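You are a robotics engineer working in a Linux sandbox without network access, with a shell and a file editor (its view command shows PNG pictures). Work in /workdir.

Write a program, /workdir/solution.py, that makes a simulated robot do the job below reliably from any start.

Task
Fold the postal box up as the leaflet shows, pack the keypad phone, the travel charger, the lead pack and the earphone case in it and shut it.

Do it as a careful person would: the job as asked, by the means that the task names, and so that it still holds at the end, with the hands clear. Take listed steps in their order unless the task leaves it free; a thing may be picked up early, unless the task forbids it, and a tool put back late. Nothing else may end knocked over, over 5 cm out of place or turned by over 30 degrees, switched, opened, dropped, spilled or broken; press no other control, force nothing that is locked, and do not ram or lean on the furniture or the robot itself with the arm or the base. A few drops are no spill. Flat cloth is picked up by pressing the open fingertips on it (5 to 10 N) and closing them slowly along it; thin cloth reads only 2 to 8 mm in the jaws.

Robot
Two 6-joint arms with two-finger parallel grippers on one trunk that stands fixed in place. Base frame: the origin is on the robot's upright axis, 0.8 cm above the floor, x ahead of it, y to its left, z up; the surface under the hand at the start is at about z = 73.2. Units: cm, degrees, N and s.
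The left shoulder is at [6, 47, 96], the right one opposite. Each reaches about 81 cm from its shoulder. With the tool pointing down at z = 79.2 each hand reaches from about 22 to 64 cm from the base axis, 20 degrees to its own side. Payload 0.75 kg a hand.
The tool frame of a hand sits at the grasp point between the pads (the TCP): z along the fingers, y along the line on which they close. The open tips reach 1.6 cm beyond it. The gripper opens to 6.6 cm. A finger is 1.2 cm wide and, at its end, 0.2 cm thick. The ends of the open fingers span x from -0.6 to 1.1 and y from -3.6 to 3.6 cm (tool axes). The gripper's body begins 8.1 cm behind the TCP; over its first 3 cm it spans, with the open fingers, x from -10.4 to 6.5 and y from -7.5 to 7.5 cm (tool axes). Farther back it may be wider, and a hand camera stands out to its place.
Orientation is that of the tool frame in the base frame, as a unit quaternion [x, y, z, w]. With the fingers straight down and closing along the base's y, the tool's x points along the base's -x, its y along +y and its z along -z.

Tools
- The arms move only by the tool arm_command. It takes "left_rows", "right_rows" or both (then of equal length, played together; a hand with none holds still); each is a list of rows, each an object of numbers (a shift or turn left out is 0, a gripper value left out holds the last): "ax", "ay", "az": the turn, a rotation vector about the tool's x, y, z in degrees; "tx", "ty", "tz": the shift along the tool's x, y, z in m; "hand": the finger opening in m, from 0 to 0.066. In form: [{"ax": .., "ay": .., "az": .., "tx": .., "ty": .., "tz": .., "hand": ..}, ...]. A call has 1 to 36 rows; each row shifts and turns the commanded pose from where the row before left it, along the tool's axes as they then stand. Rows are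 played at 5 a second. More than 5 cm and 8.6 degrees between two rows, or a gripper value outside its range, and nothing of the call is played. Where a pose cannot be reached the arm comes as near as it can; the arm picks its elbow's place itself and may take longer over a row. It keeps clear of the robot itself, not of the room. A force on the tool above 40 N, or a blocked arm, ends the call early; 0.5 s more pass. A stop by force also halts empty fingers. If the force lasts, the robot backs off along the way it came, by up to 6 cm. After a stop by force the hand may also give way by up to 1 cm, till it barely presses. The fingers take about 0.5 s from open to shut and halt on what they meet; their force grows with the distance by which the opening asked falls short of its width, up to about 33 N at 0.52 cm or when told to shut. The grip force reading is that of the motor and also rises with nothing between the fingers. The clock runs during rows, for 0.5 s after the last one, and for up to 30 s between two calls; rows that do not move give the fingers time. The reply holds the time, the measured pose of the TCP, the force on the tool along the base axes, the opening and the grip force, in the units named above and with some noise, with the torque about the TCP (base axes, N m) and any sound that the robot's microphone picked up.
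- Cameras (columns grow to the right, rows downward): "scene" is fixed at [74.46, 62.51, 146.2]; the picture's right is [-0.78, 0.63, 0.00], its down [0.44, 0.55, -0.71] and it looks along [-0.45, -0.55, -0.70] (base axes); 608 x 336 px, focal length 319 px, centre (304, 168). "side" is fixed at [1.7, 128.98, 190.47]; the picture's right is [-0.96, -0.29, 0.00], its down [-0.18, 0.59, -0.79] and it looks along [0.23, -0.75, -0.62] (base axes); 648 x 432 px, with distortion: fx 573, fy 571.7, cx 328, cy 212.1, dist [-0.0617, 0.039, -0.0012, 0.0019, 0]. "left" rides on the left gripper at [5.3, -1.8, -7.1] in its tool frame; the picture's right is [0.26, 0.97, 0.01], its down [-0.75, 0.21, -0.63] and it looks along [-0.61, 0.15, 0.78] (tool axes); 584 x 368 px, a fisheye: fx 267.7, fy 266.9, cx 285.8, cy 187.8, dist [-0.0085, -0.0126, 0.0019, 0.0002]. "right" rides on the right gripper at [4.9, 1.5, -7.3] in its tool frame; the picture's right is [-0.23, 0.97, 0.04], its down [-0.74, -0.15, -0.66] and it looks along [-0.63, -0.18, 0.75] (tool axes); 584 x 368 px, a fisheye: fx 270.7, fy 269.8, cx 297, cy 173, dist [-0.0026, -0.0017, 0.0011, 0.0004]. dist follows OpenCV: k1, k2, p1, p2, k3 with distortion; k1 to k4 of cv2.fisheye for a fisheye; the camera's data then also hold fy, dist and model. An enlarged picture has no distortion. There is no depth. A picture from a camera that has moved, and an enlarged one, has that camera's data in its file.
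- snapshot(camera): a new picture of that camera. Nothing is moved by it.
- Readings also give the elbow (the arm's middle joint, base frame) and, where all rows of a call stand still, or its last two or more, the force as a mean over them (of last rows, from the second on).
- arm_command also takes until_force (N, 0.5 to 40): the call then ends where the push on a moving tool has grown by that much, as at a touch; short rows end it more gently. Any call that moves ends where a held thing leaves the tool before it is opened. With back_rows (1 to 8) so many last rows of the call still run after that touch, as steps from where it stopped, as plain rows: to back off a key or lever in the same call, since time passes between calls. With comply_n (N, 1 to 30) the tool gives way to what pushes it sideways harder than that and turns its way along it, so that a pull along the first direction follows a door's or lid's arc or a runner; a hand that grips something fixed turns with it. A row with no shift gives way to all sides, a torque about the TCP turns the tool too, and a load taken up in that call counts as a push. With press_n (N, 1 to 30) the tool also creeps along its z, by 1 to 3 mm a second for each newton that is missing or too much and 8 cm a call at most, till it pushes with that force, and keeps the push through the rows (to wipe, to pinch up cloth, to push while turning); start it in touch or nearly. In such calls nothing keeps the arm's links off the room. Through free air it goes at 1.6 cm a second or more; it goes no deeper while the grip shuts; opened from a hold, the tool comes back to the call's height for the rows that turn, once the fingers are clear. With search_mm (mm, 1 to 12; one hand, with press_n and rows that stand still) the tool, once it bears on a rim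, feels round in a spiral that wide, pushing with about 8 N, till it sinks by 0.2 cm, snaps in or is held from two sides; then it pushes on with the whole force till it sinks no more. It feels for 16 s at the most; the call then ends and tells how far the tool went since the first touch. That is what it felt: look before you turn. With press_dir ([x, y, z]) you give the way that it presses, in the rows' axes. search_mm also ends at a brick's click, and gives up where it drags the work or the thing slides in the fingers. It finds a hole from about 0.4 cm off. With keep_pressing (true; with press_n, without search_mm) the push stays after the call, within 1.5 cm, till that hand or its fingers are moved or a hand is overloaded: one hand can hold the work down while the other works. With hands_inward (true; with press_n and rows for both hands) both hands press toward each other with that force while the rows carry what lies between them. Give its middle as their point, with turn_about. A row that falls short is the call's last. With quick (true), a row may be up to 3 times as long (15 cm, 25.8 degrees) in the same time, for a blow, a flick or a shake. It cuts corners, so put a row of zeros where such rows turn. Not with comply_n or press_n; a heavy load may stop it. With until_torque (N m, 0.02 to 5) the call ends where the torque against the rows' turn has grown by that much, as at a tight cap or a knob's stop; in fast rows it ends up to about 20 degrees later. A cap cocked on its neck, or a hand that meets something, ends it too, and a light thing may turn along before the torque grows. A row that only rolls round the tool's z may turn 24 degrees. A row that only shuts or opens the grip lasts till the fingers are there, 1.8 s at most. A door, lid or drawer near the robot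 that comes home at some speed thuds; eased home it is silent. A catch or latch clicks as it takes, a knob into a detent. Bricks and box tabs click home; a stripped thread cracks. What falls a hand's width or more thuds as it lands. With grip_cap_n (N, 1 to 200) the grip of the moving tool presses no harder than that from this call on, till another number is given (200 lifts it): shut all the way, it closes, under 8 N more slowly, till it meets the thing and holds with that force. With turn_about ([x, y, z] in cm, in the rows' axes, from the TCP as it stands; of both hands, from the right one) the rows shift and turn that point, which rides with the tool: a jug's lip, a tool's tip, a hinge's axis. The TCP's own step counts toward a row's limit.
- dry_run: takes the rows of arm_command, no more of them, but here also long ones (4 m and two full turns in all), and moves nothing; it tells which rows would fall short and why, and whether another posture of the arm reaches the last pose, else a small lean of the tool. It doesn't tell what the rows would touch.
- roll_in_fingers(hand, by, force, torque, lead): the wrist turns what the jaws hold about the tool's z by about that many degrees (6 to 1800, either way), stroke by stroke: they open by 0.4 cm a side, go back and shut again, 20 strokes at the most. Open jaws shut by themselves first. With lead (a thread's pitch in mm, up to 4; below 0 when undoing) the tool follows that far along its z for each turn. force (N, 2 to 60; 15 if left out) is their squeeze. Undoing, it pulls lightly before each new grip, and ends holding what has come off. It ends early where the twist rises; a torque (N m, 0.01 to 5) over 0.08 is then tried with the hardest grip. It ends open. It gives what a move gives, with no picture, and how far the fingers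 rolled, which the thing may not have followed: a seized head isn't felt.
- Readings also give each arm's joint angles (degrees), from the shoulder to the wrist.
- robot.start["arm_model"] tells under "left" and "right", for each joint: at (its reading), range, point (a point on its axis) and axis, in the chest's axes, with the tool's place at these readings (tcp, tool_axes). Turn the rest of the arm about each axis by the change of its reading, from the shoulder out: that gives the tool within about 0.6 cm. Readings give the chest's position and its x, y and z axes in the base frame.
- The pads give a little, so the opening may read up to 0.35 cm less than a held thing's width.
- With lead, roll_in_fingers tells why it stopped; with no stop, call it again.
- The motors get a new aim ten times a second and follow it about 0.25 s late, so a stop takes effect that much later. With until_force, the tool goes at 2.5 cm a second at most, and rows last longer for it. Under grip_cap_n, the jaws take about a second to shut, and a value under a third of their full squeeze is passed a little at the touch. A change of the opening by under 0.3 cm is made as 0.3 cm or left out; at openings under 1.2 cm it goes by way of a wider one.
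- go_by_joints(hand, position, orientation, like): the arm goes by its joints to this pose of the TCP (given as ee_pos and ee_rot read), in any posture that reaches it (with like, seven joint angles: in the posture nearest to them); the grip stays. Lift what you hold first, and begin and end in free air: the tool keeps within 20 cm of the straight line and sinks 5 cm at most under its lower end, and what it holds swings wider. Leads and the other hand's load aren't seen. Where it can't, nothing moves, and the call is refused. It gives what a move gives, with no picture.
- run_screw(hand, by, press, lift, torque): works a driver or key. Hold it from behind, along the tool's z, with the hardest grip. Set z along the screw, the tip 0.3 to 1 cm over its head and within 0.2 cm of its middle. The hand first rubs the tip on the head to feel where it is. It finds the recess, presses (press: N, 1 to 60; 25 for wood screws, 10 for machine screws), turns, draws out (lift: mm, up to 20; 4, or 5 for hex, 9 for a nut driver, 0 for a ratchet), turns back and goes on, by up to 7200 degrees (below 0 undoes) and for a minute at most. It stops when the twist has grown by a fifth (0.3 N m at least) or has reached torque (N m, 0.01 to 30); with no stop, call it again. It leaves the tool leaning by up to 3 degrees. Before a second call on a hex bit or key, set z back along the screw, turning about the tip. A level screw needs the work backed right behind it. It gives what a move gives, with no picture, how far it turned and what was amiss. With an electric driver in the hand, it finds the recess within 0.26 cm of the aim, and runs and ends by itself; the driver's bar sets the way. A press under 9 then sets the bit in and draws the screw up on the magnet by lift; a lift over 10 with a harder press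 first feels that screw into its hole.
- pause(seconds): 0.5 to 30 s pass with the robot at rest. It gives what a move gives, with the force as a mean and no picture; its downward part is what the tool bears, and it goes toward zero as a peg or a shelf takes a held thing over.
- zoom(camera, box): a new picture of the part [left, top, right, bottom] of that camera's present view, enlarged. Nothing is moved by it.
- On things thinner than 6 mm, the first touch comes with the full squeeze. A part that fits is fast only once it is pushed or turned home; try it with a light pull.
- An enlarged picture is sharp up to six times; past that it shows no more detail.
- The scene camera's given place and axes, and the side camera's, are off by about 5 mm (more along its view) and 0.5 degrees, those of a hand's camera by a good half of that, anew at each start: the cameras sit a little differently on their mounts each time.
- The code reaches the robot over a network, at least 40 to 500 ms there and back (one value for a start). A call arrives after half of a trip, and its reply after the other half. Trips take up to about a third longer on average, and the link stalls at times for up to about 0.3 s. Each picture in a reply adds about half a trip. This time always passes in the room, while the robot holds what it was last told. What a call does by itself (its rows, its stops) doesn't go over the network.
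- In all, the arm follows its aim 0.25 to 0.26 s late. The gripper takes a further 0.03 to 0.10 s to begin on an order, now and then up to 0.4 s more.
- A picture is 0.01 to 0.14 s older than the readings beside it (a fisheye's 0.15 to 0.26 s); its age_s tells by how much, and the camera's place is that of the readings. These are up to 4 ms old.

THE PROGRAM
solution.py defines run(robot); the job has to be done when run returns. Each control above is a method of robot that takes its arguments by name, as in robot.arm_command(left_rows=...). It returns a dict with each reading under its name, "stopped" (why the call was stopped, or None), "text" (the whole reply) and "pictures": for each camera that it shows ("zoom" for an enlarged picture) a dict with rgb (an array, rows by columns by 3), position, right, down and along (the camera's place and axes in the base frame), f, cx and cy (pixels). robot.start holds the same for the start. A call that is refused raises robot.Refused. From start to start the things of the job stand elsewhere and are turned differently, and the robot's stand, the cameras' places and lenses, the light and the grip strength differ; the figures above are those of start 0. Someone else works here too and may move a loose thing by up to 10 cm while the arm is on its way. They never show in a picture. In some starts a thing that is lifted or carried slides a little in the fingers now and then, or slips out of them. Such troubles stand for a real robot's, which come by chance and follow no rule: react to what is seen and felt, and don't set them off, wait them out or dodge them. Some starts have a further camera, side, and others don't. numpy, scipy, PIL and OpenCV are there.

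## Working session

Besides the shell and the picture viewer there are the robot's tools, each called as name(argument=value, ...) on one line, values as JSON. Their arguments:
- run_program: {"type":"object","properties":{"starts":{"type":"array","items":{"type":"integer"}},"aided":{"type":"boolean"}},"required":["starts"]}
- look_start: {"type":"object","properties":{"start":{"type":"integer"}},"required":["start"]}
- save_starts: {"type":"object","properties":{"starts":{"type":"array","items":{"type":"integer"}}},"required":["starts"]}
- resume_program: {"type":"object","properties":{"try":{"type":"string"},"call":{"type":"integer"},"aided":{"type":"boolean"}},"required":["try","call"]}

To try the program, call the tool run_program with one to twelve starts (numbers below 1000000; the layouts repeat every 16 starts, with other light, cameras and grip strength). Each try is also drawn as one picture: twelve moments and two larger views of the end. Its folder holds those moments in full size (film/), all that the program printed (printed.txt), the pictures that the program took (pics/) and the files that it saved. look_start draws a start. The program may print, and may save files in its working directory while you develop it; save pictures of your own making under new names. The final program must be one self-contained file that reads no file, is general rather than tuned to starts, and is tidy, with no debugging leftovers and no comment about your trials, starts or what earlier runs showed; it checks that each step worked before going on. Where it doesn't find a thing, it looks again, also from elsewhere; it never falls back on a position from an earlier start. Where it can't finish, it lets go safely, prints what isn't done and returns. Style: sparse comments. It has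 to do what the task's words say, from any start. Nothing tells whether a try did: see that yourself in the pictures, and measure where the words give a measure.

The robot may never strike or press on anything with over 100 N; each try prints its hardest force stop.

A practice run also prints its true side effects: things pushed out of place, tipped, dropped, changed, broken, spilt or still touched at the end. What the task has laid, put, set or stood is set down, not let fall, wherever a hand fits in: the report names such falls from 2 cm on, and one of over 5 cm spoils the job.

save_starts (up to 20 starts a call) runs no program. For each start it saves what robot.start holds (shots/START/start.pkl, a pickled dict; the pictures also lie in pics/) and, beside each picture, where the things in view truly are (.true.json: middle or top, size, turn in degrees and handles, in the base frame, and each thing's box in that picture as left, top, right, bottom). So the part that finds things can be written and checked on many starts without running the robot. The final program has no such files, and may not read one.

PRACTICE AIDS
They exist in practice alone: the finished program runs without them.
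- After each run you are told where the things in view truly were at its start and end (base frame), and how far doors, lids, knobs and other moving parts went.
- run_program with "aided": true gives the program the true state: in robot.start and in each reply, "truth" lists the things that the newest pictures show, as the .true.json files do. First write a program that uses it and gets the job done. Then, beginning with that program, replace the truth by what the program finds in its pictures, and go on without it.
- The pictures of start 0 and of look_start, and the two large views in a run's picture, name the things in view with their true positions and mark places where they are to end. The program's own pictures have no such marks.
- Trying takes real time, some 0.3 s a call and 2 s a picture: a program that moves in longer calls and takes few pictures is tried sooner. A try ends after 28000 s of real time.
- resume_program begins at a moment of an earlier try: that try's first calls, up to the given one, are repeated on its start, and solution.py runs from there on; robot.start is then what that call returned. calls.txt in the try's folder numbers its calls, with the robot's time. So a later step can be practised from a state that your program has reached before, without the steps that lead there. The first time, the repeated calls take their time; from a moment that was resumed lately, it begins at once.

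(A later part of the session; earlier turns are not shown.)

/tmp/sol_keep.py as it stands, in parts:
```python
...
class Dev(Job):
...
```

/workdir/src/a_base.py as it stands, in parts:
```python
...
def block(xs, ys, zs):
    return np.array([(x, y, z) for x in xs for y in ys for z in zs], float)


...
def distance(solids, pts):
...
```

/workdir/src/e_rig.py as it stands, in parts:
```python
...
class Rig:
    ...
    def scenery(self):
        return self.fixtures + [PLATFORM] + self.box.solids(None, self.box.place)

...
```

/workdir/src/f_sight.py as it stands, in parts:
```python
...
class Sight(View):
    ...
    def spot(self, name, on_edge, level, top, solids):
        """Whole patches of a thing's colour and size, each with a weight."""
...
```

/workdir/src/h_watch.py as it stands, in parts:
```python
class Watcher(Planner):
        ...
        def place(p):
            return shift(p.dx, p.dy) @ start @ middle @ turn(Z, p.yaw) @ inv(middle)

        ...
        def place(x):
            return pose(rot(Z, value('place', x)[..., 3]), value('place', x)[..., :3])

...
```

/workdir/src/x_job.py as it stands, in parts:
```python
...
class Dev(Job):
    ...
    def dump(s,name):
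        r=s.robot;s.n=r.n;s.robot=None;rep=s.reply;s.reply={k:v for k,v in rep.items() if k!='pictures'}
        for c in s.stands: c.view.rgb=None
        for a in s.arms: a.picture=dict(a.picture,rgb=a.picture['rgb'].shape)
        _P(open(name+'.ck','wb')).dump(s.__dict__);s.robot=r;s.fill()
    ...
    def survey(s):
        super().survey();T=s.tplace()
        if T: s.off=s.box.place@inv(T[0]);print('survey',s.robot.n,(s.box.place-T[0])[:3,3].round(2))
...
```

```bash
cd /workdir && ls runs/113_start130255/pics | grep -v json | sort -n | tail -150 | tr '\n' ' '; cat mont.py; cat src/f_sight.py; cat src/x_dev.py src/x_job.py; cat mk.sh fin.sh; cat lib.py
```

```text
1156_side.png 1157_left.png 1158_right.png 1160_left.png 1162_left.png 1163_scene.png 1164_side.png 1165_left.png 1166_right.png 1168_right.png 1171_scene.png 1172_side.png 1173_left.png 1174_right.png 1175_zoom.png 1176_zoom.png 1177_left.png 1178_right.png 1180_right.png 1182_right.png 1184_right.png 1186_left.png 1187_scene.png 1188_side.png 1189_left.png 1190_right.png 1192_left.png 1195_scene.png 1196_side.png 1197_left.png 1198_right.png 1200_right.png 1202_left.png 1203_scene.png 1204_side.png 1205_left.png 1206_right.png 1208_left.png 1210_left.png 1211_scene.png 1212_side.png 1213_left.png 1214_right.png 1216_right.png 1218_left.png 1219_scene.png 1220_side.png 1221_left.png 1222_right.png 1224_right.png 1226_left.png 1227_scene.png 1228_side.png 1229_left.png 1230_right.png 1232_right.png 1234_left.png 1235_scene.png 1236_side.png 1237_left.png 1238_right.png 1241_left.png 1243_left.png 1244_scene.png 1245_side.png 1246_left.png 1247_right.png 1249_left.png 1251_left.png 1252_scene.png 1253_side.png 1254_left.png 1255_right.png 1257_right.png 1259_left.png 1260_scene.png 1261_side.png 1262_left.png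 1263_right.png 1265_right.png 1268_scene.png 1269_side.png 1270_left.png 1271_right.png 1272_zoom.png 1273_zoom.png 1274_left.png 1275_right.png 1277_left.png 1279_left.png 1281_left.png 1283_left.png 1284_scene.png 1285_side.png 1286_left.png 1287_right.png 1289_left.png 1292_scene.png 1293_side.png 1294_left.png 1295_right.png 1297_right.png 1299_left.png 1300_scene.png 1301_side.png 1302_left.png 1303_right.png 1305_right.png 1307_left.png 1308_scene.png 1309_side.png 1310_left.png 1311_right.png 1313_right.png 1315_left.png 1316_scene.png 1317_side.png 1318_left.png 1319_right.png 1321_left.png 1323_left.png 1324_scene.png 1325_side.png 1326_left.png 1327_right.png 1329_right.png 1331_left.png 1332_scene.png 1333_side.png 1334_left.png 1335_right.png 1337_left.png 1339_left.png 1340_scene.png 1341_side.png 1342_left.png 1343_right.png 1345_right.png 1347_left.png 1348_scene.png 1349_side.png 1350_left.png 1351_right.png 1353_left.png 1355_left.png 1356_scene.png 1357_side.png 1358_left.png 1359_right.png 1361_right.png import sys
from PIL import Image, ImageDraw
def mont(files,out,cols=3,w=None,labels=True):
    ims=[Image.open(f).convert('RGB') for f in files]
    if w: ims=[i.resize((w,int(i.height*w/i.width)),Image.LANCZOS) for i in ims]
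    W=max(i.width for i in ims);H=max(i.height for i in ims)
    rows=(len(ims)+cols-1)//cols
    m=Image.new('RGB',(W*cols,H*rows))
    d=ImageDraw.Draw(m)
    for k,i in enumerate(ims):
        m.paste(i,(W*(k%cols),H*(k//cols)))
        if labels: d.text((W*(k%cols)+3,H*(k//cols)+3),files[k].split('/')[-1],fill=(255,255,0))
    m.save(out)
if __name__=='__main__':
    mont(sys.argv[4:],sys.argv[1],int(sys.argv[2]),int(sys.argv[3]) or None)


CARD_TINT = np.array([1.19, 1.0, 0.7])


class Stand:
    """A camera that is fixed in the room."""

    SPREAD = np.array([0.5, 0.5, 1.0, 0.009, 0.009, 0.009])

    def __init__(self, start, side):
        self.side, self.view = side, View(start['pictures'][side])
        self.errors, self.gains = np.zeros(6), np.ones(3)

    def camera_pose(self, q, errors):
        return self.view.T @ twist(errors)


class Sight(View):
    """A picture, with where the arms were in it."""

    def __init__(self, pic, camera, arms, opening=None):
        super().__init__(pic)
        self.camera, self.q = camera, None
        self.open = np.zeros((self.h, self.w), np.float32)
        self.open[3:-3, 3:-3] = 1
        balls = [np.c_[arm.balls(arm.q, arm.opening)][-13 * (arm is camera):] for arm in arms]
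        self.balls = np.vstack(balls) + (0, 0, 0, 0.6)
        if camera in arms:
            self.q = camera.kin.inverse(self.T @ inv(camera.camera))
            cv2.circle(self.open, (self.w // 2, self.h // 2), int(0.485 * self.w) + 100, 0, 200)
            for finger in fingers(opening or camera.opening):
                outline = cv2.convexHull(np.int32(self.pixels(finger, camera.camera @ twist(camera.errors[12:]))))
                cv2.fillConvexPoly(self.open, outline, 0)
                cv2.polylines(self.open, [outline], True, 0, 24)
        self.develop()

    def develop(self):
        self.T = self.camera.camera_pose(self.q, self.camera.errors)
        self.colour = cv2.GaussianBlur(np.float32(self.rgb * self.camera.gains), (0, 0), 0.7)
        red, green, blue = cv2.split(cv2.GaussianBlur(self.colour, (0, 0), 1.0))
        self.card = np.clip(20 * (red - blue) / (red + green + blue + 30) - 1.1, 0, 1) * (red < 1.7 * green) * (red > green)
        self.tone = self.colour[..., 0] - 0.5 * self.colour[..., 2]
        self.pale = np.float32(self.colour.min(2) > min(20 + 1.7 * np.percentile(green[self.open > 0], 15), 150)) * (1 - self.card)

    def softened(self, mask, size, at):
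        return cv2.GaussianBlur(mask * self.open, (0, 0), size * self.f[0] / norm(self.T[:3, 3] - at))

    def sees(self, pts, solids):
        eye = self.T[:3, 3]
        rays, far = unit(pts - eye), norm(pts - eye)
        centres = self.balls[:, :3] - eye
        along = np.clip(rays @ centres.T, 0, far[:, None])
        behind_arm = (norm(centres) ** 2 - along * (2 * rays @ centres.T - along) < self.balls[:, 3] ** 2).any(1)
        return (sample(self.open, self.pixels(pts)) > 0.99) & ~behind_arm & ~blocked(solids, eye, rays, far - 0.45)

    def edges(self, box, others, reach, bent=None, chosen=slice(None)):
        """Seeks the card's outline and its dark cut edges within reach of where they should be."""
        index = np.arange(len(EDGES.panel))[chosen]
        frames, eye = (box.place @ stacked(box.panels(bent)))[EDGES.panel[index]], self.T[:3, 3]
        pts, normal, fluted = carried(frames, EDGES.point[index]), frames[:, :3, 2], EDGES.fluted[index]
        way = carried(frames, EDGES.point[index] + EDGES.way[index]) - pts
        ray, out = unit(pts - eye), np.cross(way, normal)
        across = unit(np.cross(way, ray))
        face, band = -(ray * normal).sum(1), -(ray * out).sum(1)
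        across *= np.where((across * out).sum(1) < 0, -1, 1)[:, None]
        lift = HALF * np.sign(face) * np.where(band < 0, 1, fluted - 1.0)
        scale, slabs = self.f[0] / norm(pts - eye), box.solids(bent, box.place)
        beyond = pts + across * np.maximum(0.45, 3.5 / scale)[:, None]
        outline = ~blocked(slabs, eye, unit(beyond - eye), 999)
        width = 2 * HALF * abs((across * normal).sum(1)) * scale * (band > 0)
        raised = EDGES.cut[index] & (pts[:, 2] > box.place[2, 3] + 1.2)
        due = (outline | raised | fluted & (width > 0.8)) & self.sees(pts + normal * HALF * np.sign(face)[:, None], slabs + others)
        if not due.any():
            return None
        index, lift, pts, normal, way, across, scale, outline, width = (
            a[due] for a in (index, lift, pts, normal, way, across, scale, outline, width))
        pts = pts + normal * lift[:, None]
        px = self.pixels(pts)
        tangent, outward = self.pixels(pts + 0.2 * way) - px, unit(self.pixels(pts + 0.1 * across) - px)[:, None]
        steps = np.linspace(-1, 1, 31)
        span = np.maximum(reach * scale, 2.5)[:, None, None] * outward
        line, side = px[:, None] + span * steps[:, None], (1.5 + width / 2)[:, None, None] * outward
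        inner, middle, outer = (sum(sample(self.tone, line + k * side + t * tangent[:, None]) for t in (-1, 0, 1)) for k in (-1, 0, 1))
        within, without = (sample(self.card, line + k * (side + 2 * outward)) for k in (-1, 1))
        strength = np.where(outline[:, None], abs(inner - outer), 1.3 * (abs(inner - middle) + abs(outer - middle))) / (inner.max(1)[:, None] + 30)
        rows, peaks = np.arange(len(px)), (strength >= np.roll(strength, 1, 1)) & (strength > np.roll(strength, -1, 1))
        merit = strength * peaks * within * np.where(outline[:, None], 1 - 0.7 * without, without) * (1 - 0.5 * steps ** 2)
        best = merit[:, 1:-1].argmax(1) + 1
        before, top, after = (strength[rows, best + k] for k in (-1, 0, 1))
        step = steps[best] + np.clip((after - before) / np.maximum(2 * top - before - after, 1e-6), -1, 1) / 30
        spot = px + span[:, 0] * step[:, None]
        plane = unit(np.cross(self.rays(spot, np.eye(4)), self.rays(spot + unit(tangent), np.eye(4))))
        return SimpleNamespace(sight=self, panel=EDGES.panel[index], point=EDGES.point[index] + lift[:, None] * Z, plane=plane,
                               found=merit[rows, best] > 0.14, due=np.where(outline, 0.5, 0.3),
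                               blur=np.hypot(0.6 / scale, 0.03 + reach / 8), px=px)

    def shows(self, item):
        """Whether the thing's colour, or a glare, is where its top should be."""
        marked = ITEMS[item.name][1](*cv2.split(self.colour), self.pale) | (self.pale > 0.5)
        return sample(np.float32(marked), self.pixels(spaced_on(item.corners(-1), 12))).mean() > 0.7

    def spot(self, name, on_edge, level, top, solids):
        """Whole patches of a thing's colour and size, each with a weight."""
        size, marks = np.take(ITEMS[name][0], (0, 2, 1) if on_edge else (0, 1, 2)), ITEMS[name][1]
        eye, hulls, found = self.T[:3, 3], [], []
        for pale in (self.pale, self.pale * (self.colour.min(2) > 135)):
            px = np.argwhere(marks(*cv2.split(self.colour), pale) & (self.open > 0))[:, ::-1]
            pts = self.on_plane(np.vstack([px, (0, 0)]), level)
            hulls += clumps(pts[outside_by(top, pts) < 1, :2], 0.5)
        for hull in hulls:
            raised = np.float32(hull + (eye[:2] - hull) * 0.85 * size[2] / (eye[2] - level))
            area, foot = cv2.intersectConvexConvex(hull, raised) if len(hull) > 3 else (0, None)
            if area > 0.5 * size[0] * size[1]:
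                place, length, width = enclosing(foot, level)
                misfit = max(abs(length / size[0] - 1), abs(width / size[1] - 1))
                around = vec(*spaced_on(raised + 0.3 * unit(raised - raised.mean(0)), 32).T, level + 0.85 * size[2])
                if misfit < 0.27 + 0.2 * on_edge and area > 0.7 * length * width and self.sees(around, solids).mean() > 0.87:
                    weight = self.f[0] * (eye[2] - level) ** 4 / norm(eye - place[:3, 3]) ** 5 / max(misfit, 0.15)
                    found.append((weight, Item(name, place, (length, width, size[2]))))
        return found


def wrap(deg, period=360):
    return (deg + period / 2) % period - period / 2


import pickle
LOG=[]
def _slim(r): return {**r,'pictures':{k:{a:b for a,b in v.items() if a!='rgb'} for k,v in r.get('pictures',{}).items()}}
class Rec:
    def __init__(s,robot):
        s.r=robot; s.start=robot.start; s.Refused=robot.Refused; s.n=0; s.truth={}
        LOG.append(('start',{},_slim(robot.start),0))
    def __getattr__(s,name):
        def f(**kw):
            s.n+=1
            r=getattr(s.r,name)(**kw)
            LOG.append((name,kw,_slim(r),s.n))
            if name=='arm_command':
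                s.truth={}
                for l in r['text'].split('\n'):
                    if 'short by' in l or 'thud' in l or 'crack' in l: print('  TEXT',s.n,l[:10],l[-90:])
            s.truth.update({t['name']:t for t in r.get('truth',[])})
            return r
        return f
    def save(s):
        pickle.dump(LOG,open('log.pkl','wb'))
import json, time, traceback, glob
def show(p): return ' '.join(f'{k.replace("hold_","h")}={v:.1f}' if k!='arm' else v.side for k,v in vars(p).items())
def tname(k):
    n=k.replace('postal box ','').replace('lid ','').replace('wall top','rim').replace(' wall','')
    if n.startswith('left '): n=n[5:]+'-'
    if n.startswith('right '): n=n[6:]+'+'
    return n
class _P(pickle.Pickler):
    def persistent_id(s,o):
        if isinstance(o,type) and globals().get(o.__name__) is o and o.__module__==Rec.__module__: return o.__name__
class _U(pickle.Unpickler):
    def persistent_load(s,n): return globals()[n]
STEPS='survey raise_sides turn_in_ears roll_front_wall fold_lid_edges raise_back_wall pack shut_lid'.split()
class Dev(Job):
    walls=[];verbose=1;watch=();off=np.eye(4);step='survey'
    def dump(s,name):
        r=s.robot;s.n=r.n;s.robot=None;rep=s.reply;s.reply={k:v for k,v in rep.items() if k!='pictures'}
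        for c in s.stands: c.view.rgb=None
        for a in s.arms: a.picture=dict(a.picture,rgb=a.picture['rgb'].shape)
        _P(open(name+'.ck','wb')).dump(s.__dict__);s.robot=r;s.fill()
    def fill(s):
        for a in s.arms: a.picture['rgb']=np.zeros(a.picture['rgb'],np.uint8)
    def ck(s,name):
        s.dump(str(s.robot.n));print('CK',s.robot.n,name,'t=%.0f'%s.reply['clock'],flush=True)
    @classmethod
    def load(c,robot,f):
        s=c.__new__(c);s.__dict__=_U(open('/workdir/runs/'+f+'.ck','rb')).load();s.robot=robot;robot.n=s.n
        for a in s.arms:
            if not hasattr(a,'picture'): a.picture=dict(json.load(open('/workdir/runs/073_'+f[4:].split('/')[0]+'/pics/000_%s.json'%a.side)),rgb=(368,584,3))
        s.fill();s.__dict__.setdefault("baffled",False);[(a.__dict__.setdefault("drift",.1),a.__dict__.setdefault("posture",[*a.q[:2],0,*a.q[2:]])) for a in s.arms]
        if isinstance(s.packed,set): s.packed={k:inv(s.box.place)@s.items[k].place for k in s.packed}
        return s
    @classmethod
    def auto(c,robot,*names):
        return c.load(robot,min(names,key=lambda f:abs(c.load(robot,f).reply['clock']-robot.start['clock'])))
    def attempt(s,work,move):
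        s.ck(type(move).__name__+' '+(getattr(move,'name','') or move.item.name)+' '+str(getattr(move,'to','')));super().attempt(work,move)
    def prepare(s,move):
        p=super().prepare(move);print(' plan',show(p));return p
    def place_for(s,move):
        T,p=super().place_for(move);print(' place',s.box.place[:2,3].round(1),heading(s.box.place).round(),'->',T[:2,3].round(1),heading(T).round(),'fault %.1f'%p.fault);return T,p
    def transfer(s,p,item,target,*a):
        print(' transfer',s.robot.n,item.name,item.place[:2,3].round(1),'->',target[:2,3].round(1),show(p));super().transfer(p,item,target,*a)
    def locate(s,name):
        n=s.robot.n;it=super().locate(name);t=s.robot.truth.get(name)
        if t: print('  item',s.robot.n,name,'calls',s.robot.n-n,'err',(apply(s.off,t['centre'])-it.place[:3,3])[:2].round(1),round(wrap(heading(it.place)-90-t['yaw'],180)),(it.size[1::-1]-t['size'][:2]).round(1),'box',apply(inv(s.box.place),it.place[:3,3])[:2].round(1),'tilt',t['tilt'])
        return it
    def tangles(s,T): return {tname(t['name']):t['now'] for t in T if 'now' in t and t['name'].startswith('postal')}
    def tplace(s):
        b=s.robot.truth.get('postal box');return b and [s.off@shift(*b['centre'])@turn(Z,b['yaw']),b['tilt']]
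    def survey(s):
        super().survey();T=s.tplace()
        if T: s.off=s.box.place@inv(T[0]);print('survey',s.robot.n,(s.box.place-T[0])[:3,3].round(2))
    def note(s,arm,stage,more=0):
        A=s.tangles(s.reply.get('truth',[]));e=s.box.place[:3,:3].T@(arm.pose[:3,3]-arm.goal[:3,3]);T=s.tplace()
        bb=' box %s %d %s'%((inv(s.box.place)@T[0])[:3,3].round(1),round(heading(inv(s.box.place)@T[0])),T[1]) if T else ''
        print('    .',s.robot.n,' '.join('%s %.0f/%.0f'%(k,v,A.get(k,np.nan)) for k,v in (stage.bent or {}).items()),'flap %.0f'%A.get('flap',np.nan) if s.step=='shut_lid' else '','e',e.round(1),'w',arm.opening,'m%.1f'%more,bb,'CLICK'*bool(s.heard and s.step=='roll_front_wall'))
    def look(s,loose=()):
        s.loose=loose;s.dump('look%d'%s.robot.n);return super().look(loose)
    def measure(s,sights,loose):
        ok=super().measure(sights,loose);A=s.tangles(s.robot.truth.values());T=s.tplace();E=s.box.angles
        D=inv(s.box.place)@T[0] if T else np.eye(4)
        bad=[k for k in A if abs(A[k]-E[k])>4]
        print('  look',s.robot.n,s.box.place[:2,3].round(1),heading(s.box.place).round(),'d%.2f'%norm(D[:2,3]),'ag%.2f'%s.agreement(sights),'' if ok else 'UNSURE',' '.join('%s=%.0f/%.0f'%(k,E[k],A.get(k,np.nan))+'!'*(k in bad) for k in dict.fromkeys([*(n for g in loose for n in g.names),*bad])))
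        return ok
    def go(s,last='shut_lid'):
        for k in STEPS[STEPS.index(s.step):STEPS.index(last)+1]: getattr(s,k)()
def _wrap(k,f):
    def g(s):
        s.step=k;f(s);print('DONE',k,s.robot.n,'t=%.0f'%s.reply['clock'],flush=True)
    g.__name__=k;return g
for _k in STEPS: setattr(Dev,_k,_wrap(_k,getattr(Dev,_k)))
_run=run
def run(robot):
    import sys
    robot=Rec(robot);so=sys.stdout;sys.stdout=open('dev.txt','w')
    try: main(robot)
    except Exception: traceback.print_exc(limit=-2,file=so);traceback.print_exc(limit=-4,file=sys.stdout)
    finally: robot.save();sys.stdout.close();sys.stdout=so
def _once(s):
    s.attempt(s.shut,Shut(s.box));r=s.robot.pause(seconds=10);print('END',s.tangles(s.robot.snapshot(camera='scene').get('truth',[])))
Dev.once=_once
_unit=unit;_said=set()
def unit(v):
    if (norm(v)==0).any():
        import sys;f=sys._getframe(1);k=(f.f_code.co_name,f.f_lineno,f.f_back.f_code.co_name)
        if k not in _said: _said.add(k);print('  ZERO',k)
    return _unit(v)
cd /workdir; cat src/[a-w]_*.py src/x_{dev,job}.py $@ > solution.py
cd /workdir; cat src/[a-w]_*.py | grep -v 'self\.note(' | sed 's/, px=px)/)/' > solution.py
import glob,json,pickle,sys,time,os
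for _f in sorted(glob.glob('/workdir/src/[a-w]_*.py'))+['/workdir/src/x_dev.py','/workdir/src/x_job.py']: exec(compile(open(_f).read(),_f,'exec'))
np.set_printoptions(precision=2,suppress=True,linewidth=200)
STARTS=sorted(int(d.split('/')[-1]) for d in glob.glob('/workdir/shots/*'))
def start(s): return pickle.load(open(f'/workdir/shots/{s}/start.pkl','rb'))
def truth(s):
    D={}
    for f in glob.glob(f'/workdir/shots/{s}/pics/000_*.true.json'):
        T=json.load(open(f));D.update({t['name']:t for t in (T if isinstance(T,list) else T['things'])})
    return D
def sheet(ims,cols,out='/tmp/o.png',scale=1):
    H=max(i.shape[0] for i in ims);W=max(i.shape[1] for i in ims);M=np.zeros((H*-(-len(ims)//cols),W*cols,3),np.uint8)
    for k,i in enumerate(ims):
        i=np.clip(i,0,255).astype(np.uint8);i=i if i.ndim==3 else i[...,None]
        M[H*(k//cols):H*(k//cols)+i.shape[0],W*(k%cols):W*(k%cols)+i.shape[1]]=i
    cv2.imwrite(out,cv2.resize(M,None,fx=scale,fy=scale,interpolation=cv2.INTER_AREA if scale<1 else cv2.INTER_NEAREST)[...,::-1])
def overlay(J,S,reach=.3):
    ims=[]
    for s in S:
        im=np.clip(s.colour*1.3,0,255).astype(np.uint8);im[s.open<.5]//=2
        for m in J.matches([s],reach):
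            for p,f in zip(m.px,m.found): cv2.circle(im,tuple(np.int32(p*16)),12,(0,255,0) if f else (255,0,0),-1,cv2.LINE_AA,4)
        ims.append(im)
    return ims
class _R:
    class Refused(Exception): pass
_LOGS={}
def log(run):
    if run not in _LOGS: _LOGS[run]={n:(name,kw,r) for name,kw,r,n in pickle.load(open(f'/workdir/runs/{run}/log.pkl','rb'))}
    return _LOGS[run]
def looks(run): return sorted(int(f.split('look')[-1][:-3]) for f in glob.glob(f'/workdir/runs/{run}/look*.ck'))
def picfile(run,n):
    L=log(run);ns=[k for k in L if k and L[k][2]['pictures']]
    fs=sorted((f for f in glob.glob(f'/workdir/runs/{run}/pics/*.png')),key=lambda f:int(f.split('/')[-1].split('_')[0]))
    return fs[len(fs)-len(ns)+ns.index(n)]
def sight(J,run,n):
    name,kw,r=log(run)[n];k,pic=list(r['pictures'].items())[0]
    pic=dict(pic,rgb=cv2.imread(picfile(run,n))[...,::-1])
    J.robot.truth.update({t['name']:t for t in r.get('truth',[])});J.robot.n=n
    return Sight(pic,{c.side:c for c in J.stands+J.arms}[kw['camera']],J.arms)
def relook(run,n,extra=0,name='look'):
    r=_R();J=Dev.load(r,f'{run}/{name}{n}');L=log(run);r.truth={t['name']:t for t in L[n][2].get('truth',[])};S=[]
    while n+1 in L:
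        n+=1
        if L[n][0] in('zoom','snapshot'): S.append(sight(J,run,n))
        elif extra and L[n+1][0]=='snapshot':
            extra-=1
            for a in J.arms: a.read(L[n][2])
        else: break
    return J,S
def trueangles(J): return {k:v for k,v in J.tangles(J.robot.truth.values()).items()}
def crop(s,im,pt,r,size=400):
    c=s.pixels(pt);h=r*s.f[0]/norm(pt-s.T[:3,3]);k=size/2/h
    return cv2.warpAffine(im,np.array([[k,0,size/2-k*c[0]],[0,k,size/2-k*c[1]]]),(size,size),flags=cv2.INTER_CUBIC)
```

```bash
cd /workdir && sed -n 915,1100p runs/113_start130255/calls.txt | awk '{printf "%s:%s:%s ", $1,$2,substr($4,1,4)}'
```

```text
915:1516.2:arm_ 916:1517.7:arm_ 917:1518.9:arm_ 918:1522.3:arm_ 919:1523.5:arm_ 920:1531.6:arm_ 921:1532.6:arm_ 922:1533.5:arm_ 923:1534.5:arm_ 924:1534.7:zoom 925:1535.1:zoom 926:1535.5:snap 927:1535.9:snap 928:1538.3:arm_ 929:1539.4:arm_ 930:1540.8:arm_ 931:1542.7:arm_ 932:1544.0:arm_ 933:1546.4:arm_ 934:1546.7:zoom 935:1547.0:zoom 936:1547.5:snap 937:1548.0:snap 938:1550.5:arm_ 939:1550.7:snap 940:1559.1:arm_ 941:1562.0:arm_ 942:1562.2:snap 943:1562.7:snap 944:1563.1:snap 945:1563.5:snap 946:1563.8:snap 947:1565.9:arm_ 948:1566.2:snap 949:1572.3:arm_ 950:1573.7:arm_ 951:1574.0:snap 952:1574.4:snap 953:1574.8:snap 954:1575.2:snap 955:1580.4:arm_ 956:1580.7:snap 957:1581.1:snap 958:1581.5:snap 959:1581.9:snap 960:1582.3:snap 961:1587.7:arm_ 962:1587.9:snap 963:1593.4:arm_ 964:1593.6:snap 965:1594.2:snap 966:1594.5:snap 967:1595.0:snap 968:1595.4:snap 969:1599.1:arm_ 970:1599.3:snap 971:1601.7:arm_ 972:1601.9:snap 973:1602.4:snap 974:1602.8:snap 975:1603.2:snap 976:1603.6:snap 977:1607.5:arm_ 978:1607.7:snap 979:1611.3:arm_ 980:1611.6:snap 981:1612.0:snap 982:1612.4:snap 983:1612.8:snap 984:1613.2:snap 985:1618.1:arm_ 986:1618.4:snap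 987:1620.6:arm_ 988:1621.0:snap 989:1621.4:snap 990:1621.8:snap 991:1622.2:snap 992:1622.7:snap 993:1631.2:arm_ 994:1631.4:snap 995:1635.5:arm_ 996:1635.7:snap 997:1636.2:snap 998:1636.6:snap 999:1637.0:snap 1000:1637.3:snap 1001:1642.4:arm_ 1002:1642.7:snap 1003:1645.4:arm_ 1004:1645.7:snap 1005:1646.1:snap 1006:1646.5:snap 1007:1647.0:snap 1008:1647.4:snap 1009:1651.3:arm_ 1010:1651.5:snap 1011:1654.1:arm_ 1012:1654.4:snap 1013:1654.8:snap 1014:1655.2:snap 1015:1655.6:snap 1016:1656.0:snap 1017:1662.3:arm_ 1018:1662.6:snap 1019:1670.5:arm_ 1020:1672.8:arm_ 1021:1673.1:snap 1022:1673.5:snap 1023:1673.9:snap 1024:1674.3:snap 1025:1674.8:zoom 1026:1675.2:zoom 1027:1675.5:snap 1028:1675.9:snap 1029:1680.6:arm_ 1030:1680.9:snap 1031:1683.8:arm_ 1032:1684.0:snap 1033:1687.0:arm_ 1034:1687.3:snap 1035:1695.6:arm_ 1036:1697.0:arm_ 1037:1697.3:snap 1038:1697.7:snap 1039:1698.0:snap 1040:1698.5:snap 1041:1698.8:snap 1042:1701.0:arm_ 1043:1701.2:snap 1044:1707.7:arm_ 1045:1709.1:arm_ 1046:1709.4:snap 1047:1709.8:snap 1048:1710.1:snap 1049:1710.5:snap 1050:1716.5:arm_ 1051:1716.7:snap 1052:1721.4:arm_ 1053:1721.6:snap 1054:1722.1:snap 1055:1722.5:snap 1056:1722.9:snap 1057:1723.2:snap 1058:1727.6:arm_ 1059:1727.8:snap 1060:1731.7:arm_ 1061:1732.0:snap 1062:1732.4:snap 1063:1732.9:snap 1064:1733.3:snap 1065:1733.7:snap 1066:1741.8:arm_ 1067:1742.1:snap 1068:1744.1:arm_ 1069:1744.5:snap 1070:1744.9:snap 1071:1745.3:snap 1072:1745.7:snap 1073:1746.1:snap 1074:1750.0:arm_ 1075:1750.2:snap 1076:1753.5:arm_ 1077:1753.8:snap 1078:1754.2:snap 1079:1754.7:snap 1080:1755.1:snap 1081:1755.5:snap 1082:1759.9:arm_ 1083:1760.2:snap 1084:1762.3:arm_ 1085:1762.7:snap 1086:1763.1:snap 1087:1763.5:snap 1088:1763.9:snap 1089:1764.2:snap 1090:1771.5:arm_ 1091:1771.7:snap 1092:1774.0:arm_ 1093:1774.2:snap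 1094:1774.7:snap 1095:1775.1:snap 1096:1775.5:snap 1097:1775.9:snap 1098:1779.3:arm_ 1099:1779.6:snap 1100:1782.8:arm_ 
```

```bash
cd /workdir/runs/113_start130255/pics && F=$(ls | grep png | sort -n | awk -F_ '$1>=989 && $1<=1024' | head -24); echo $F; python3 /workdir/mont.py /tmp/e1.png 4 450 $F; ls | grep png | sort -n | head -100 | tr '\n' ' '
```

```text
989_left.png 990_right.png 992_left.png 995_left.png 996_scene.png 997_side.png 998_left.png 999_right.png 1001_left.png 1004_scene.png 1005_side.png 1006_left.png 1007_right.png 1009_left.png 1010_scene.png 1011_side.png 1012_left.png 1013_right.png 1015_left.png 1017_left.png 1018_scene.png 1019_side.png 1020_left.png 1021_right.png
000_left.png 000_right.png 000_scene.png 000_side.png 001_scene.png 002_side.png 003_left.png 004_right.png 005_zoom.png 006_zoom.png 010_zoom.png 011_zoom.png 012_scene.png 013_side.png 014_left.png 015_right.png 018_left.png 020_left.png 023_left.png 025_left.png 028_left.png 032_left.png 035_left.png 037_left.png 040_left.png 042_left.png 045_left.png 049_left.png 053_right.png 056_right.png 058_right.png 061_right.png 063_right.png 066_right.png 070_right.png 073_right.png 075_right.png 078_right.png 080_right.png 082_right.png 085_scene.png 086_side.png 087_left.png 088_right.png 089_scene.png 090_side.png 091_left.png 092_right.png 109_zoom.png 110_zoom.png 111_left.png 112_right.png 119_zoom.png 120_zoom.png 121_left.png 122_right.png 135_zoom.png 136_zoom.png 137_left.png 138_right.png 147_zoom.png 148_zoom.png 149_left.png 150_right.png 158_zoom.png 159_zoom.png 160_left.png 161_right.png 180_zoom.png 181_zoom.png 182_left.png 183_right.png 184_scene.png 185_side.png 186_left.png 187_right.png 192_zoom.png 193_zoom.png 194_left.png 195_right.png 206_zoom.png 207_zoom.png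 208_left.png 209_right.png 220_zoom.png 221_zoom.png 222_left.png 223_right.png 232_zoom.png 233_zoom.png 234_left.png 235_right.png 257_zoom.png 258_zoom.png 259_left.png 260_right.png 273_zoom.png 274_zoom.png 275_left.png 276_right.png 
```

View /tmp/e1.png

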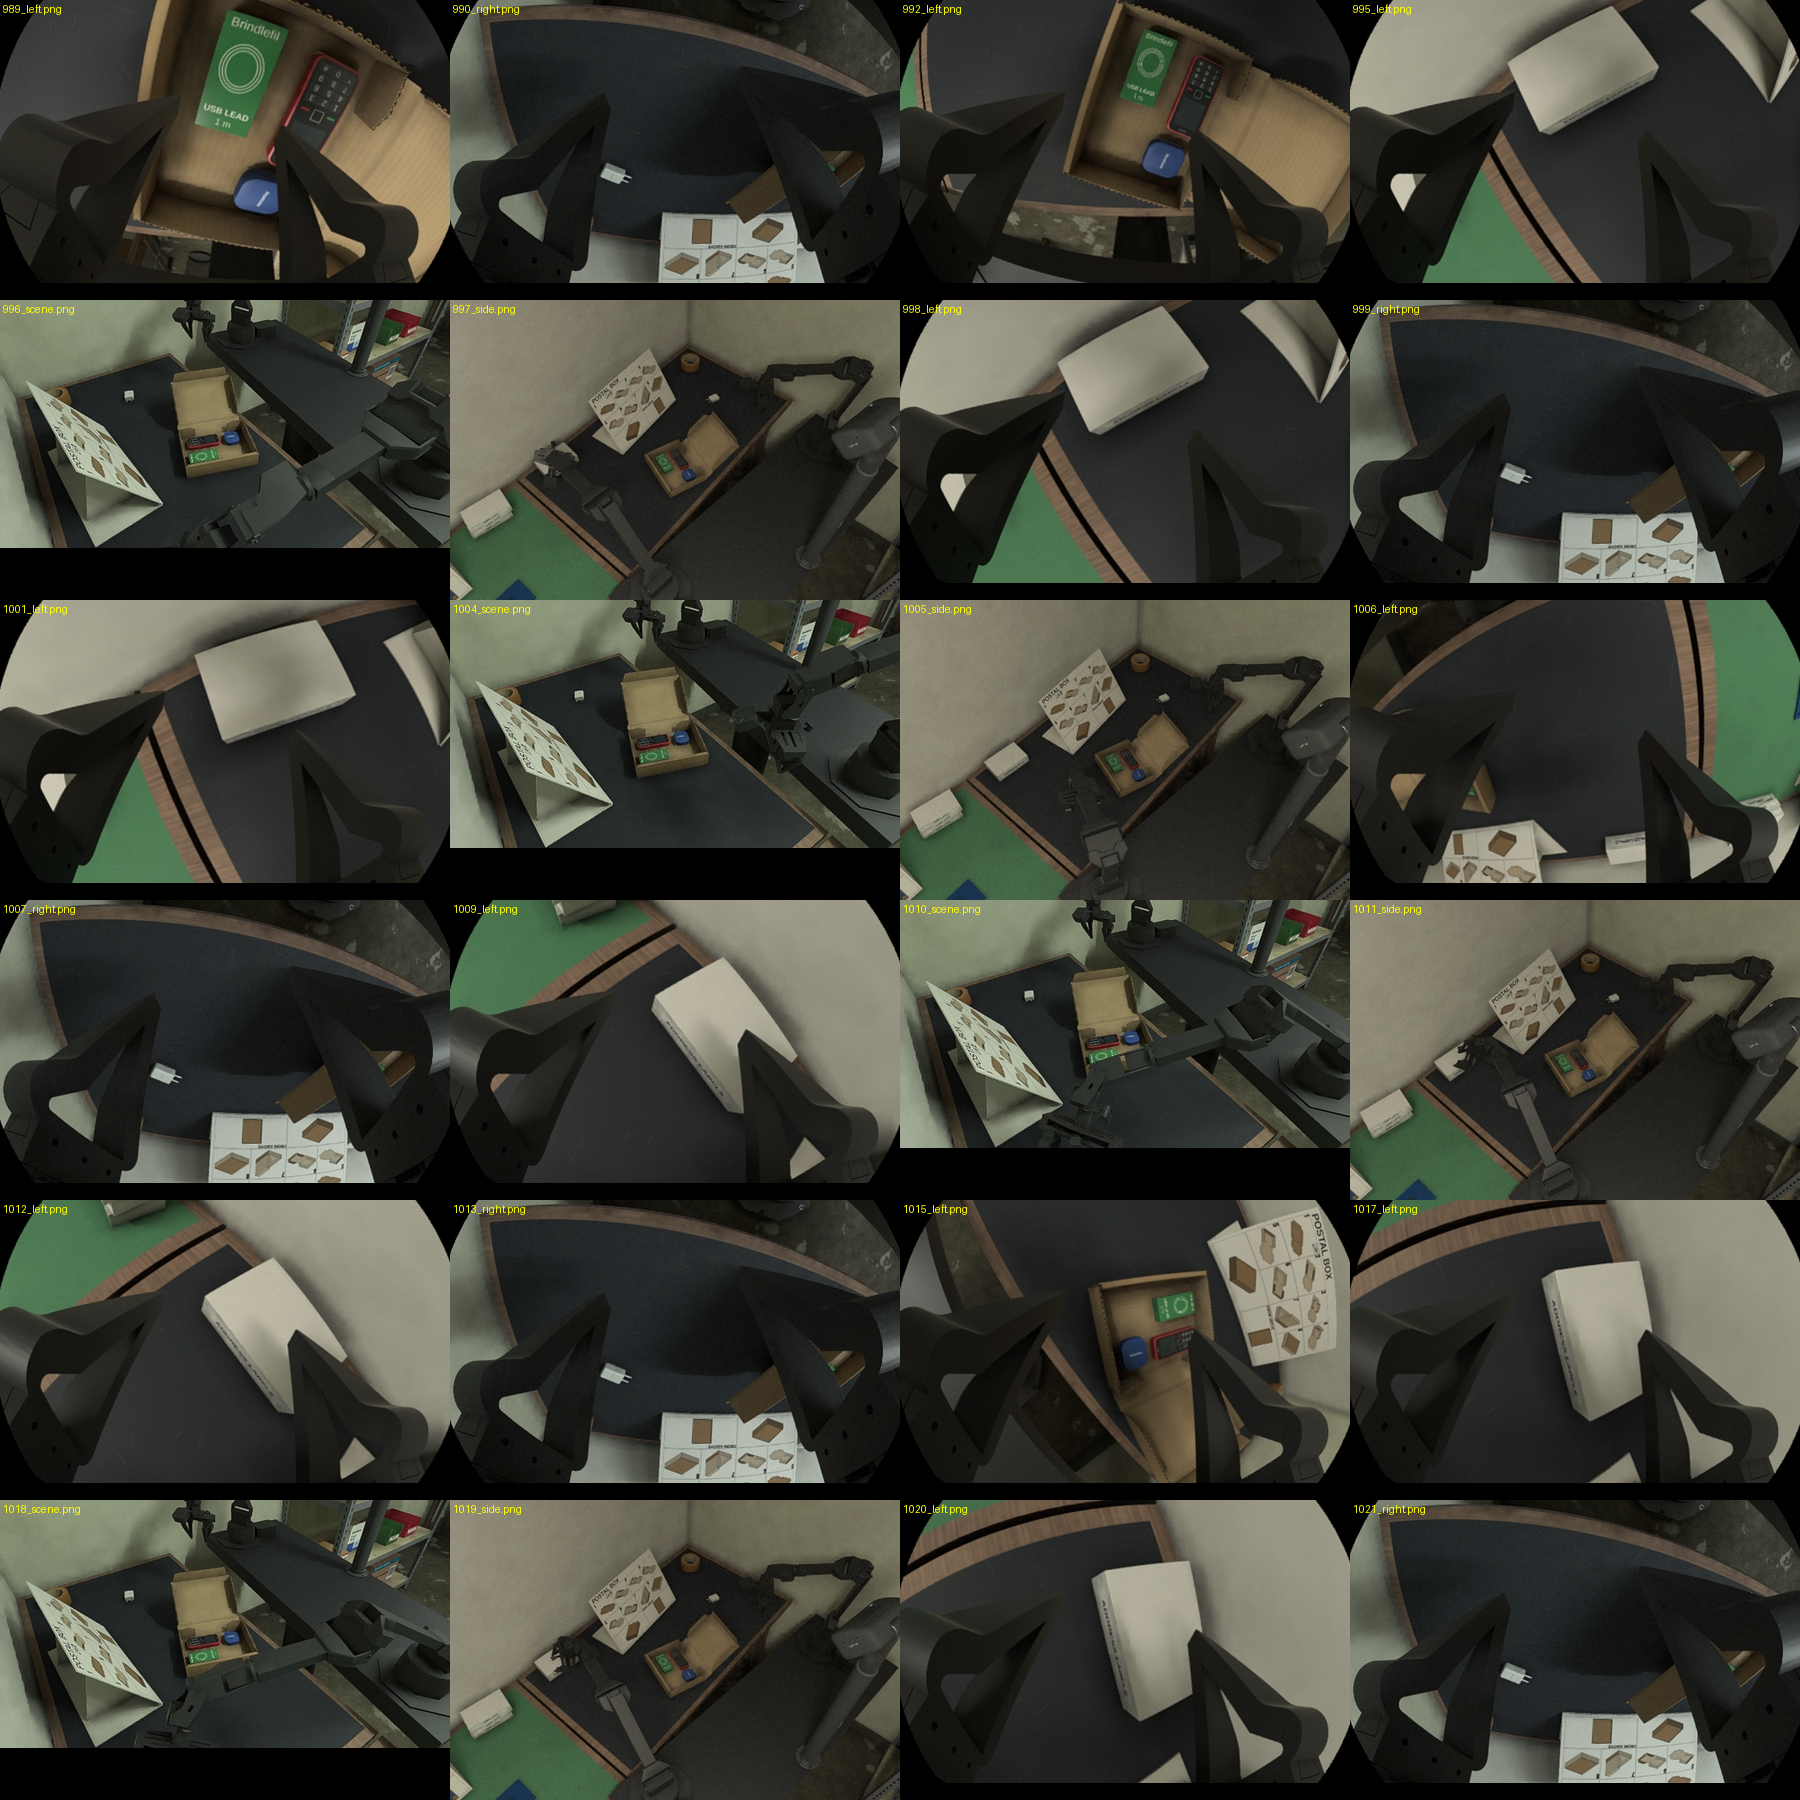

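```bash
cd /workdir && cat > /tmp/m.py <<'E'
def main(robot):
    J=Dev(robot)
    old=Dev.find_item
    def fi(s,name,sights,on_edge=False):
        for i,sight in enumerate(sights):
            for w,it in sight.spot(name,on_edge,s.table,s.top,s.scenery()): print('   cand',name,i,sight.camera.side,round(w,1),it.place[:2,3].round(1),it.size.round(1))
        r=old(s,name,sights,on_edge);print('found',name,r,s.items[name].place[:2,3].round(1) if r else '');return r
    Dev.find_item=fi
    J.survey();J.dump('end')
    for f in J.fixtures[1:]:
        g=block(np.arange(110),np.arange(-80,80),[J.table+1]);m=g[distance([f],g)<0];print('fixture',m.min(0),m.max(0))
E
bash mk.sh /tmp/m.py
```

```text
(no output)
```

run_program(starts=[130255,130221], aided=true)

```text
start 130255: the program ran to its end; ended at 143 s after 71 calls; force stops 0; side effects: none; picture: runs/114_start130255/film.png
truly, at the start (base frame, cm): postal box middle [41.8, 1.7, 73.6], turned -175.0 degrees; keypad phone middle [50.8, -39.0, 74.3], turned 10.0 degrees; postal box inside top [41.8, 1.6, 73.8], turned -175.0 degrees; travel charger middle [63.0, -38.6, 74.5], turned -13.0 degrees; lead pack middle [32.0, 31.6, 74.4], turned 36.0 degrees; earphone case middle [43.0, 35.3, 74.5], turned 10.0 degrees; postal box inner wall middle [40.3, 18.3, 73.6], turned to -0.0 degrees (shut 90.0, open 0.0); postal box wall top middle [40.6, 15.6, 73.6], turned to -0.0 degrees (shut 90.0, open 0.0); postal box front wall middle [40.8, 12.8, 73.6], turned to -0.0 degrees (shut 90.0, open 0.0); postal box right front ear middle [27.2, 11.8, 73.6], turned to -0.0 degrees (shut 90.0, open 0.0); postal box lid middle [43.7, -19.9, 73.6], turned to 0.0 degrees (shut 90.0, open 0.0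); postal box right lid wing middle [31.1, -21.3, 73.6], turned to 0.0 degrees (shut 90.0, open 0.0); postal box back wall middle [42.7, -9.3, 73.6], turned to -0.0 degrees (shut 90.0, open 0.0); postal box right back ear middle [29.2, -10.5, 73.6], turned to 0.0 degrees (shut 90.0, open 0.0); postal box lid flap middle [44.6, -30.0, 73.6], turned to 0.0 degrees (shut 90.0, open 0.0); postal box left front ear middle [54.3, 14.1, 73.6], turned to -0.0 degrees (shut 90.0, open 0.0)
truly, at the end (base frame, cm): postal box middle [41.8, 1.7, 73.6], turned -175.0 degrees; keypad phone middle [50.8, -39.0, 74.3], turned 10.0 degrees; postal box inside top [41.8, 1.6, 73.8], turned -175.0 degrees; travel charger middle [63.0, -38.6, 74.5], turned -13.0 degrees; lead pack middle [32.0, 31.6, 74.4], turned 36.0 degrees; earphone case middle [43.0, 35.3, 74.5], turned 10.0 degrees; postal box lid flap middle [44.6, -30.0, 73.6], turned to 0.0 degrees (shut 90.0, open 0.0); postal box right lid wing middle [31.1, -21.3, 73.6], turned to 0.0 degrees (shut 90.0, open 0.0); postal box lid middle [43.7, -19.9, 73.6], turned to 0.0 degrees (shut 90.0, open 0.0); postal box inner wall middle [40.3, 18.3, 73.6], turned to -0.0 degrees (shut 90.0, open 0.0); postal box wall top middle [40.6, 15.6, 73.6], turned to -0.0 degrees (shut 90.0, open 0.0); postal box right front ear middle [27.2, 11.8, 73.6], turned to -0.0 degrees (shut 90.0, open 0.0); postal box front wall middle [40.8, 12.8, 73.6], turned to -0.0 degrees (shut 90.0, open 0.0); postal box right back ear middle [29.2, -10.5, 73.6], turned to 0.0 degrees (shut 90.0, open 0.0); postal box back wall middle [42.7, -9.3, 73.6], turned to -0.0 degrees (shut 90.0, open 0.0); postal box left lid wing middle [56.2, -19.1, 73.6],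 turned to 0.0 degrees (shut 90.0, open 0.0)
truly, parts that move: postal box inner wall turns from 90 (shut) to 0 (open) degrees: -0 at the start, -0 to -0 on the way, -0 at the end; postal box wall top turns from 90 (shut) to 0 (open) degrees: -0 at the start, -0 to -0 on the way, -0 at the end; postal box front wall turns from 90 (shut) to 0 (open) degrees: -0 at the start, -0 to -0 on the way, -0 at the end; postal box right front ear turns from 90 (shut) to 0 (open) degrees: -0 at the start, -0 to -0 on the way, -0 at the end; postal box lid turns from 90 (shut) to 0 (open) degrees: 0 at the start, 0 to 0 on the way, 0 at the end; postal box right lid wing turns from 90 (shut) to 0 (open) degrees: 0 at the start, 0 to 0 on the way, 0 at the end; postal box back wall turns from 90 (shut) to 0 (open) degrees: -0 at the start, -0 to -0 on the way, -0 at the end; postal box right back ear turns from 90 (shut) to 0 (open) degrees: 0 at the start, 0 to 0 on the way, 0 at the end

start 130221: the program ran to its end; ended at 139 s after 70 calls; force stops 0; side effects: none; picture: runs/114_start130221/film.png
truly, at the start (base frame, cm): postal box middle [38.6, -0.5, 73.7], turned 170.0 degrees; keypad phone middle [32.9, 32.8, 74.4], turned -156.0 degrees; postal box inside top [38.6, -0.7, 73.9], turned 170.0 degrees; travel charger middle [53.8, -32.4, 74.6], turned -40.0 degrees; lead pack middle [43.9, 28.9, 74.5], turned -20.0 degrees; earphone case middle [35.8, -41.4, 74.7], turned 174.0 degrees; postal box inner wall middle [41.4, 15.9, 73.7], turned to -0.0 degrees (shut 90.0, open 0.0); postal box lid middle [35.0, -21.9, 73.7], turned to 0.0 degrees (shut 90.0, open 0.0); postal box wall top middle [41.0, 13.2, 73.7], turned to -0.0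 degrees (shut 90.0, open 0.0); postal box front wall middle [40.5, 10.5, 73.7], turned to -0.0 degrees (shut 90.0, open 0.0); postal box back wall middle [36.8, -11.5, 73.7], turned to -0.0 degrees (shut 90.0, open 0.0); postal box right front ear middle [27.1, 12.9, 73.7], turned to -0.0 degrees (shut 90.0, open 0.0); postal box left lid wing middle [47.4, -24.3, 73.7], turned to 0.0 degrees (shut 90.0, open 0.0); postal box lid flap middle [33.3, -31.9, 73.7], turned to 0.0 degrees (shut 90.0, open 0.0); postal box left back ear middle [50.2, -13.7, 73.7], turned to 0.0 degrees (shut 90.0, open 0.0); postal box right lid wing middle [22.5, -20.1, 73.7], turned to 0.0 degrees (shut 90.0, open 0.0)
truly, at the end (base frame, cm): postal box middle [38.6, -0.5, 73.7], turned 170.0 degrees; keypad phone middle [32.9, 32.8, 74.4], turned -156.0 degrees; postal box inside top [38.6, -0.7, 73.9], turned 170.0 degrees; travel charger middle [53.8, -32.4, 74.6], turned -40.0 degrees; lead pack middle [43.9, 28.9, 74.5], turned -20.0 degrees; earphone case middle [35.8, -41.4, 74.7], turned 174.0 degrees; postal box lid flap middle [33.3, -31.9, 73.7], turned to 0.0 degrees (shut 90.0, open 0.0); postal box lid middle [35.0, -21.9, 73.7], turned to 0.0 degrees (shut 90.0, open 0.0); postal box right lid wing middle [22.5, -20.1, 73.7], turned to 0.0 degrees (shut 90.0, open 0.0); postal box left lid wing middle [47.4, -24.3, 73.7], turned to 0.0 degrees (shut 90.0, open 0.0); postal box inner wall middle [41.4, 15.9, 73.7], turned to -0.0 degrees (shut 90.0, open 0.0); postal box right front ear middle [27.1, 12.9, 73.7], turned to -0.0 degrees (shut 90.0, open 0.0); postal box wall top middle [41.0, 13.2, 73.7], turned to -0.0 degrees (shut 90.0, open 0.0); postal box back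 wall middle [36.8, -11.5, 73.7], turned to -0.0 degrees (shut 90.0, open 0.0); postal box front wall middle [40.5, 10.5, 73.7], turned to -0.0 degrees (shut 90.0, open 0.0); postal box right back ear middle [23.4, -9.1, 73.7], turned to 0.0 degrees (shut 90.0, open 0.0)
truly, parts that move: postal box inner wall turns from 90 (shut) to 0 (open) degrees: -0 at the start, -0 to -0 on the way, -0 at the end; postal box lid turns from 90 (shut) to 0 (open) degrees: 0 at the start, 0 to 0 on the way, 0 at the end; postal box wall top turns from 90 (shut) to 0 (open) degrees: -0 at the start, -0 to -0 on the way, -0 at the end; postal box front wall turns from 90 (shut) to 0 (open) degrees: -0 at the start, -0 to -0 on the way, -0 at the end; postal box back wall turns from 90 (shut) to 0 (open) degrees: -0 at the start, -0 to -0 on the way, -0 at the end; postal box right front ear turns from 90 (shut) to 0 (open) degrees: -0 at the start, -0 to -0 on the way, -0 at the end; postal box left lid wing turns from 90 (shut) to 0 (open) degrees: 0 at the start, 0 to 0 on the way, 0 at the end; postal box lid flap turns from 90 (shut) to 0 (open) degrees: 0 at the start, 0 to 0 on the way, 0 at the end
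```

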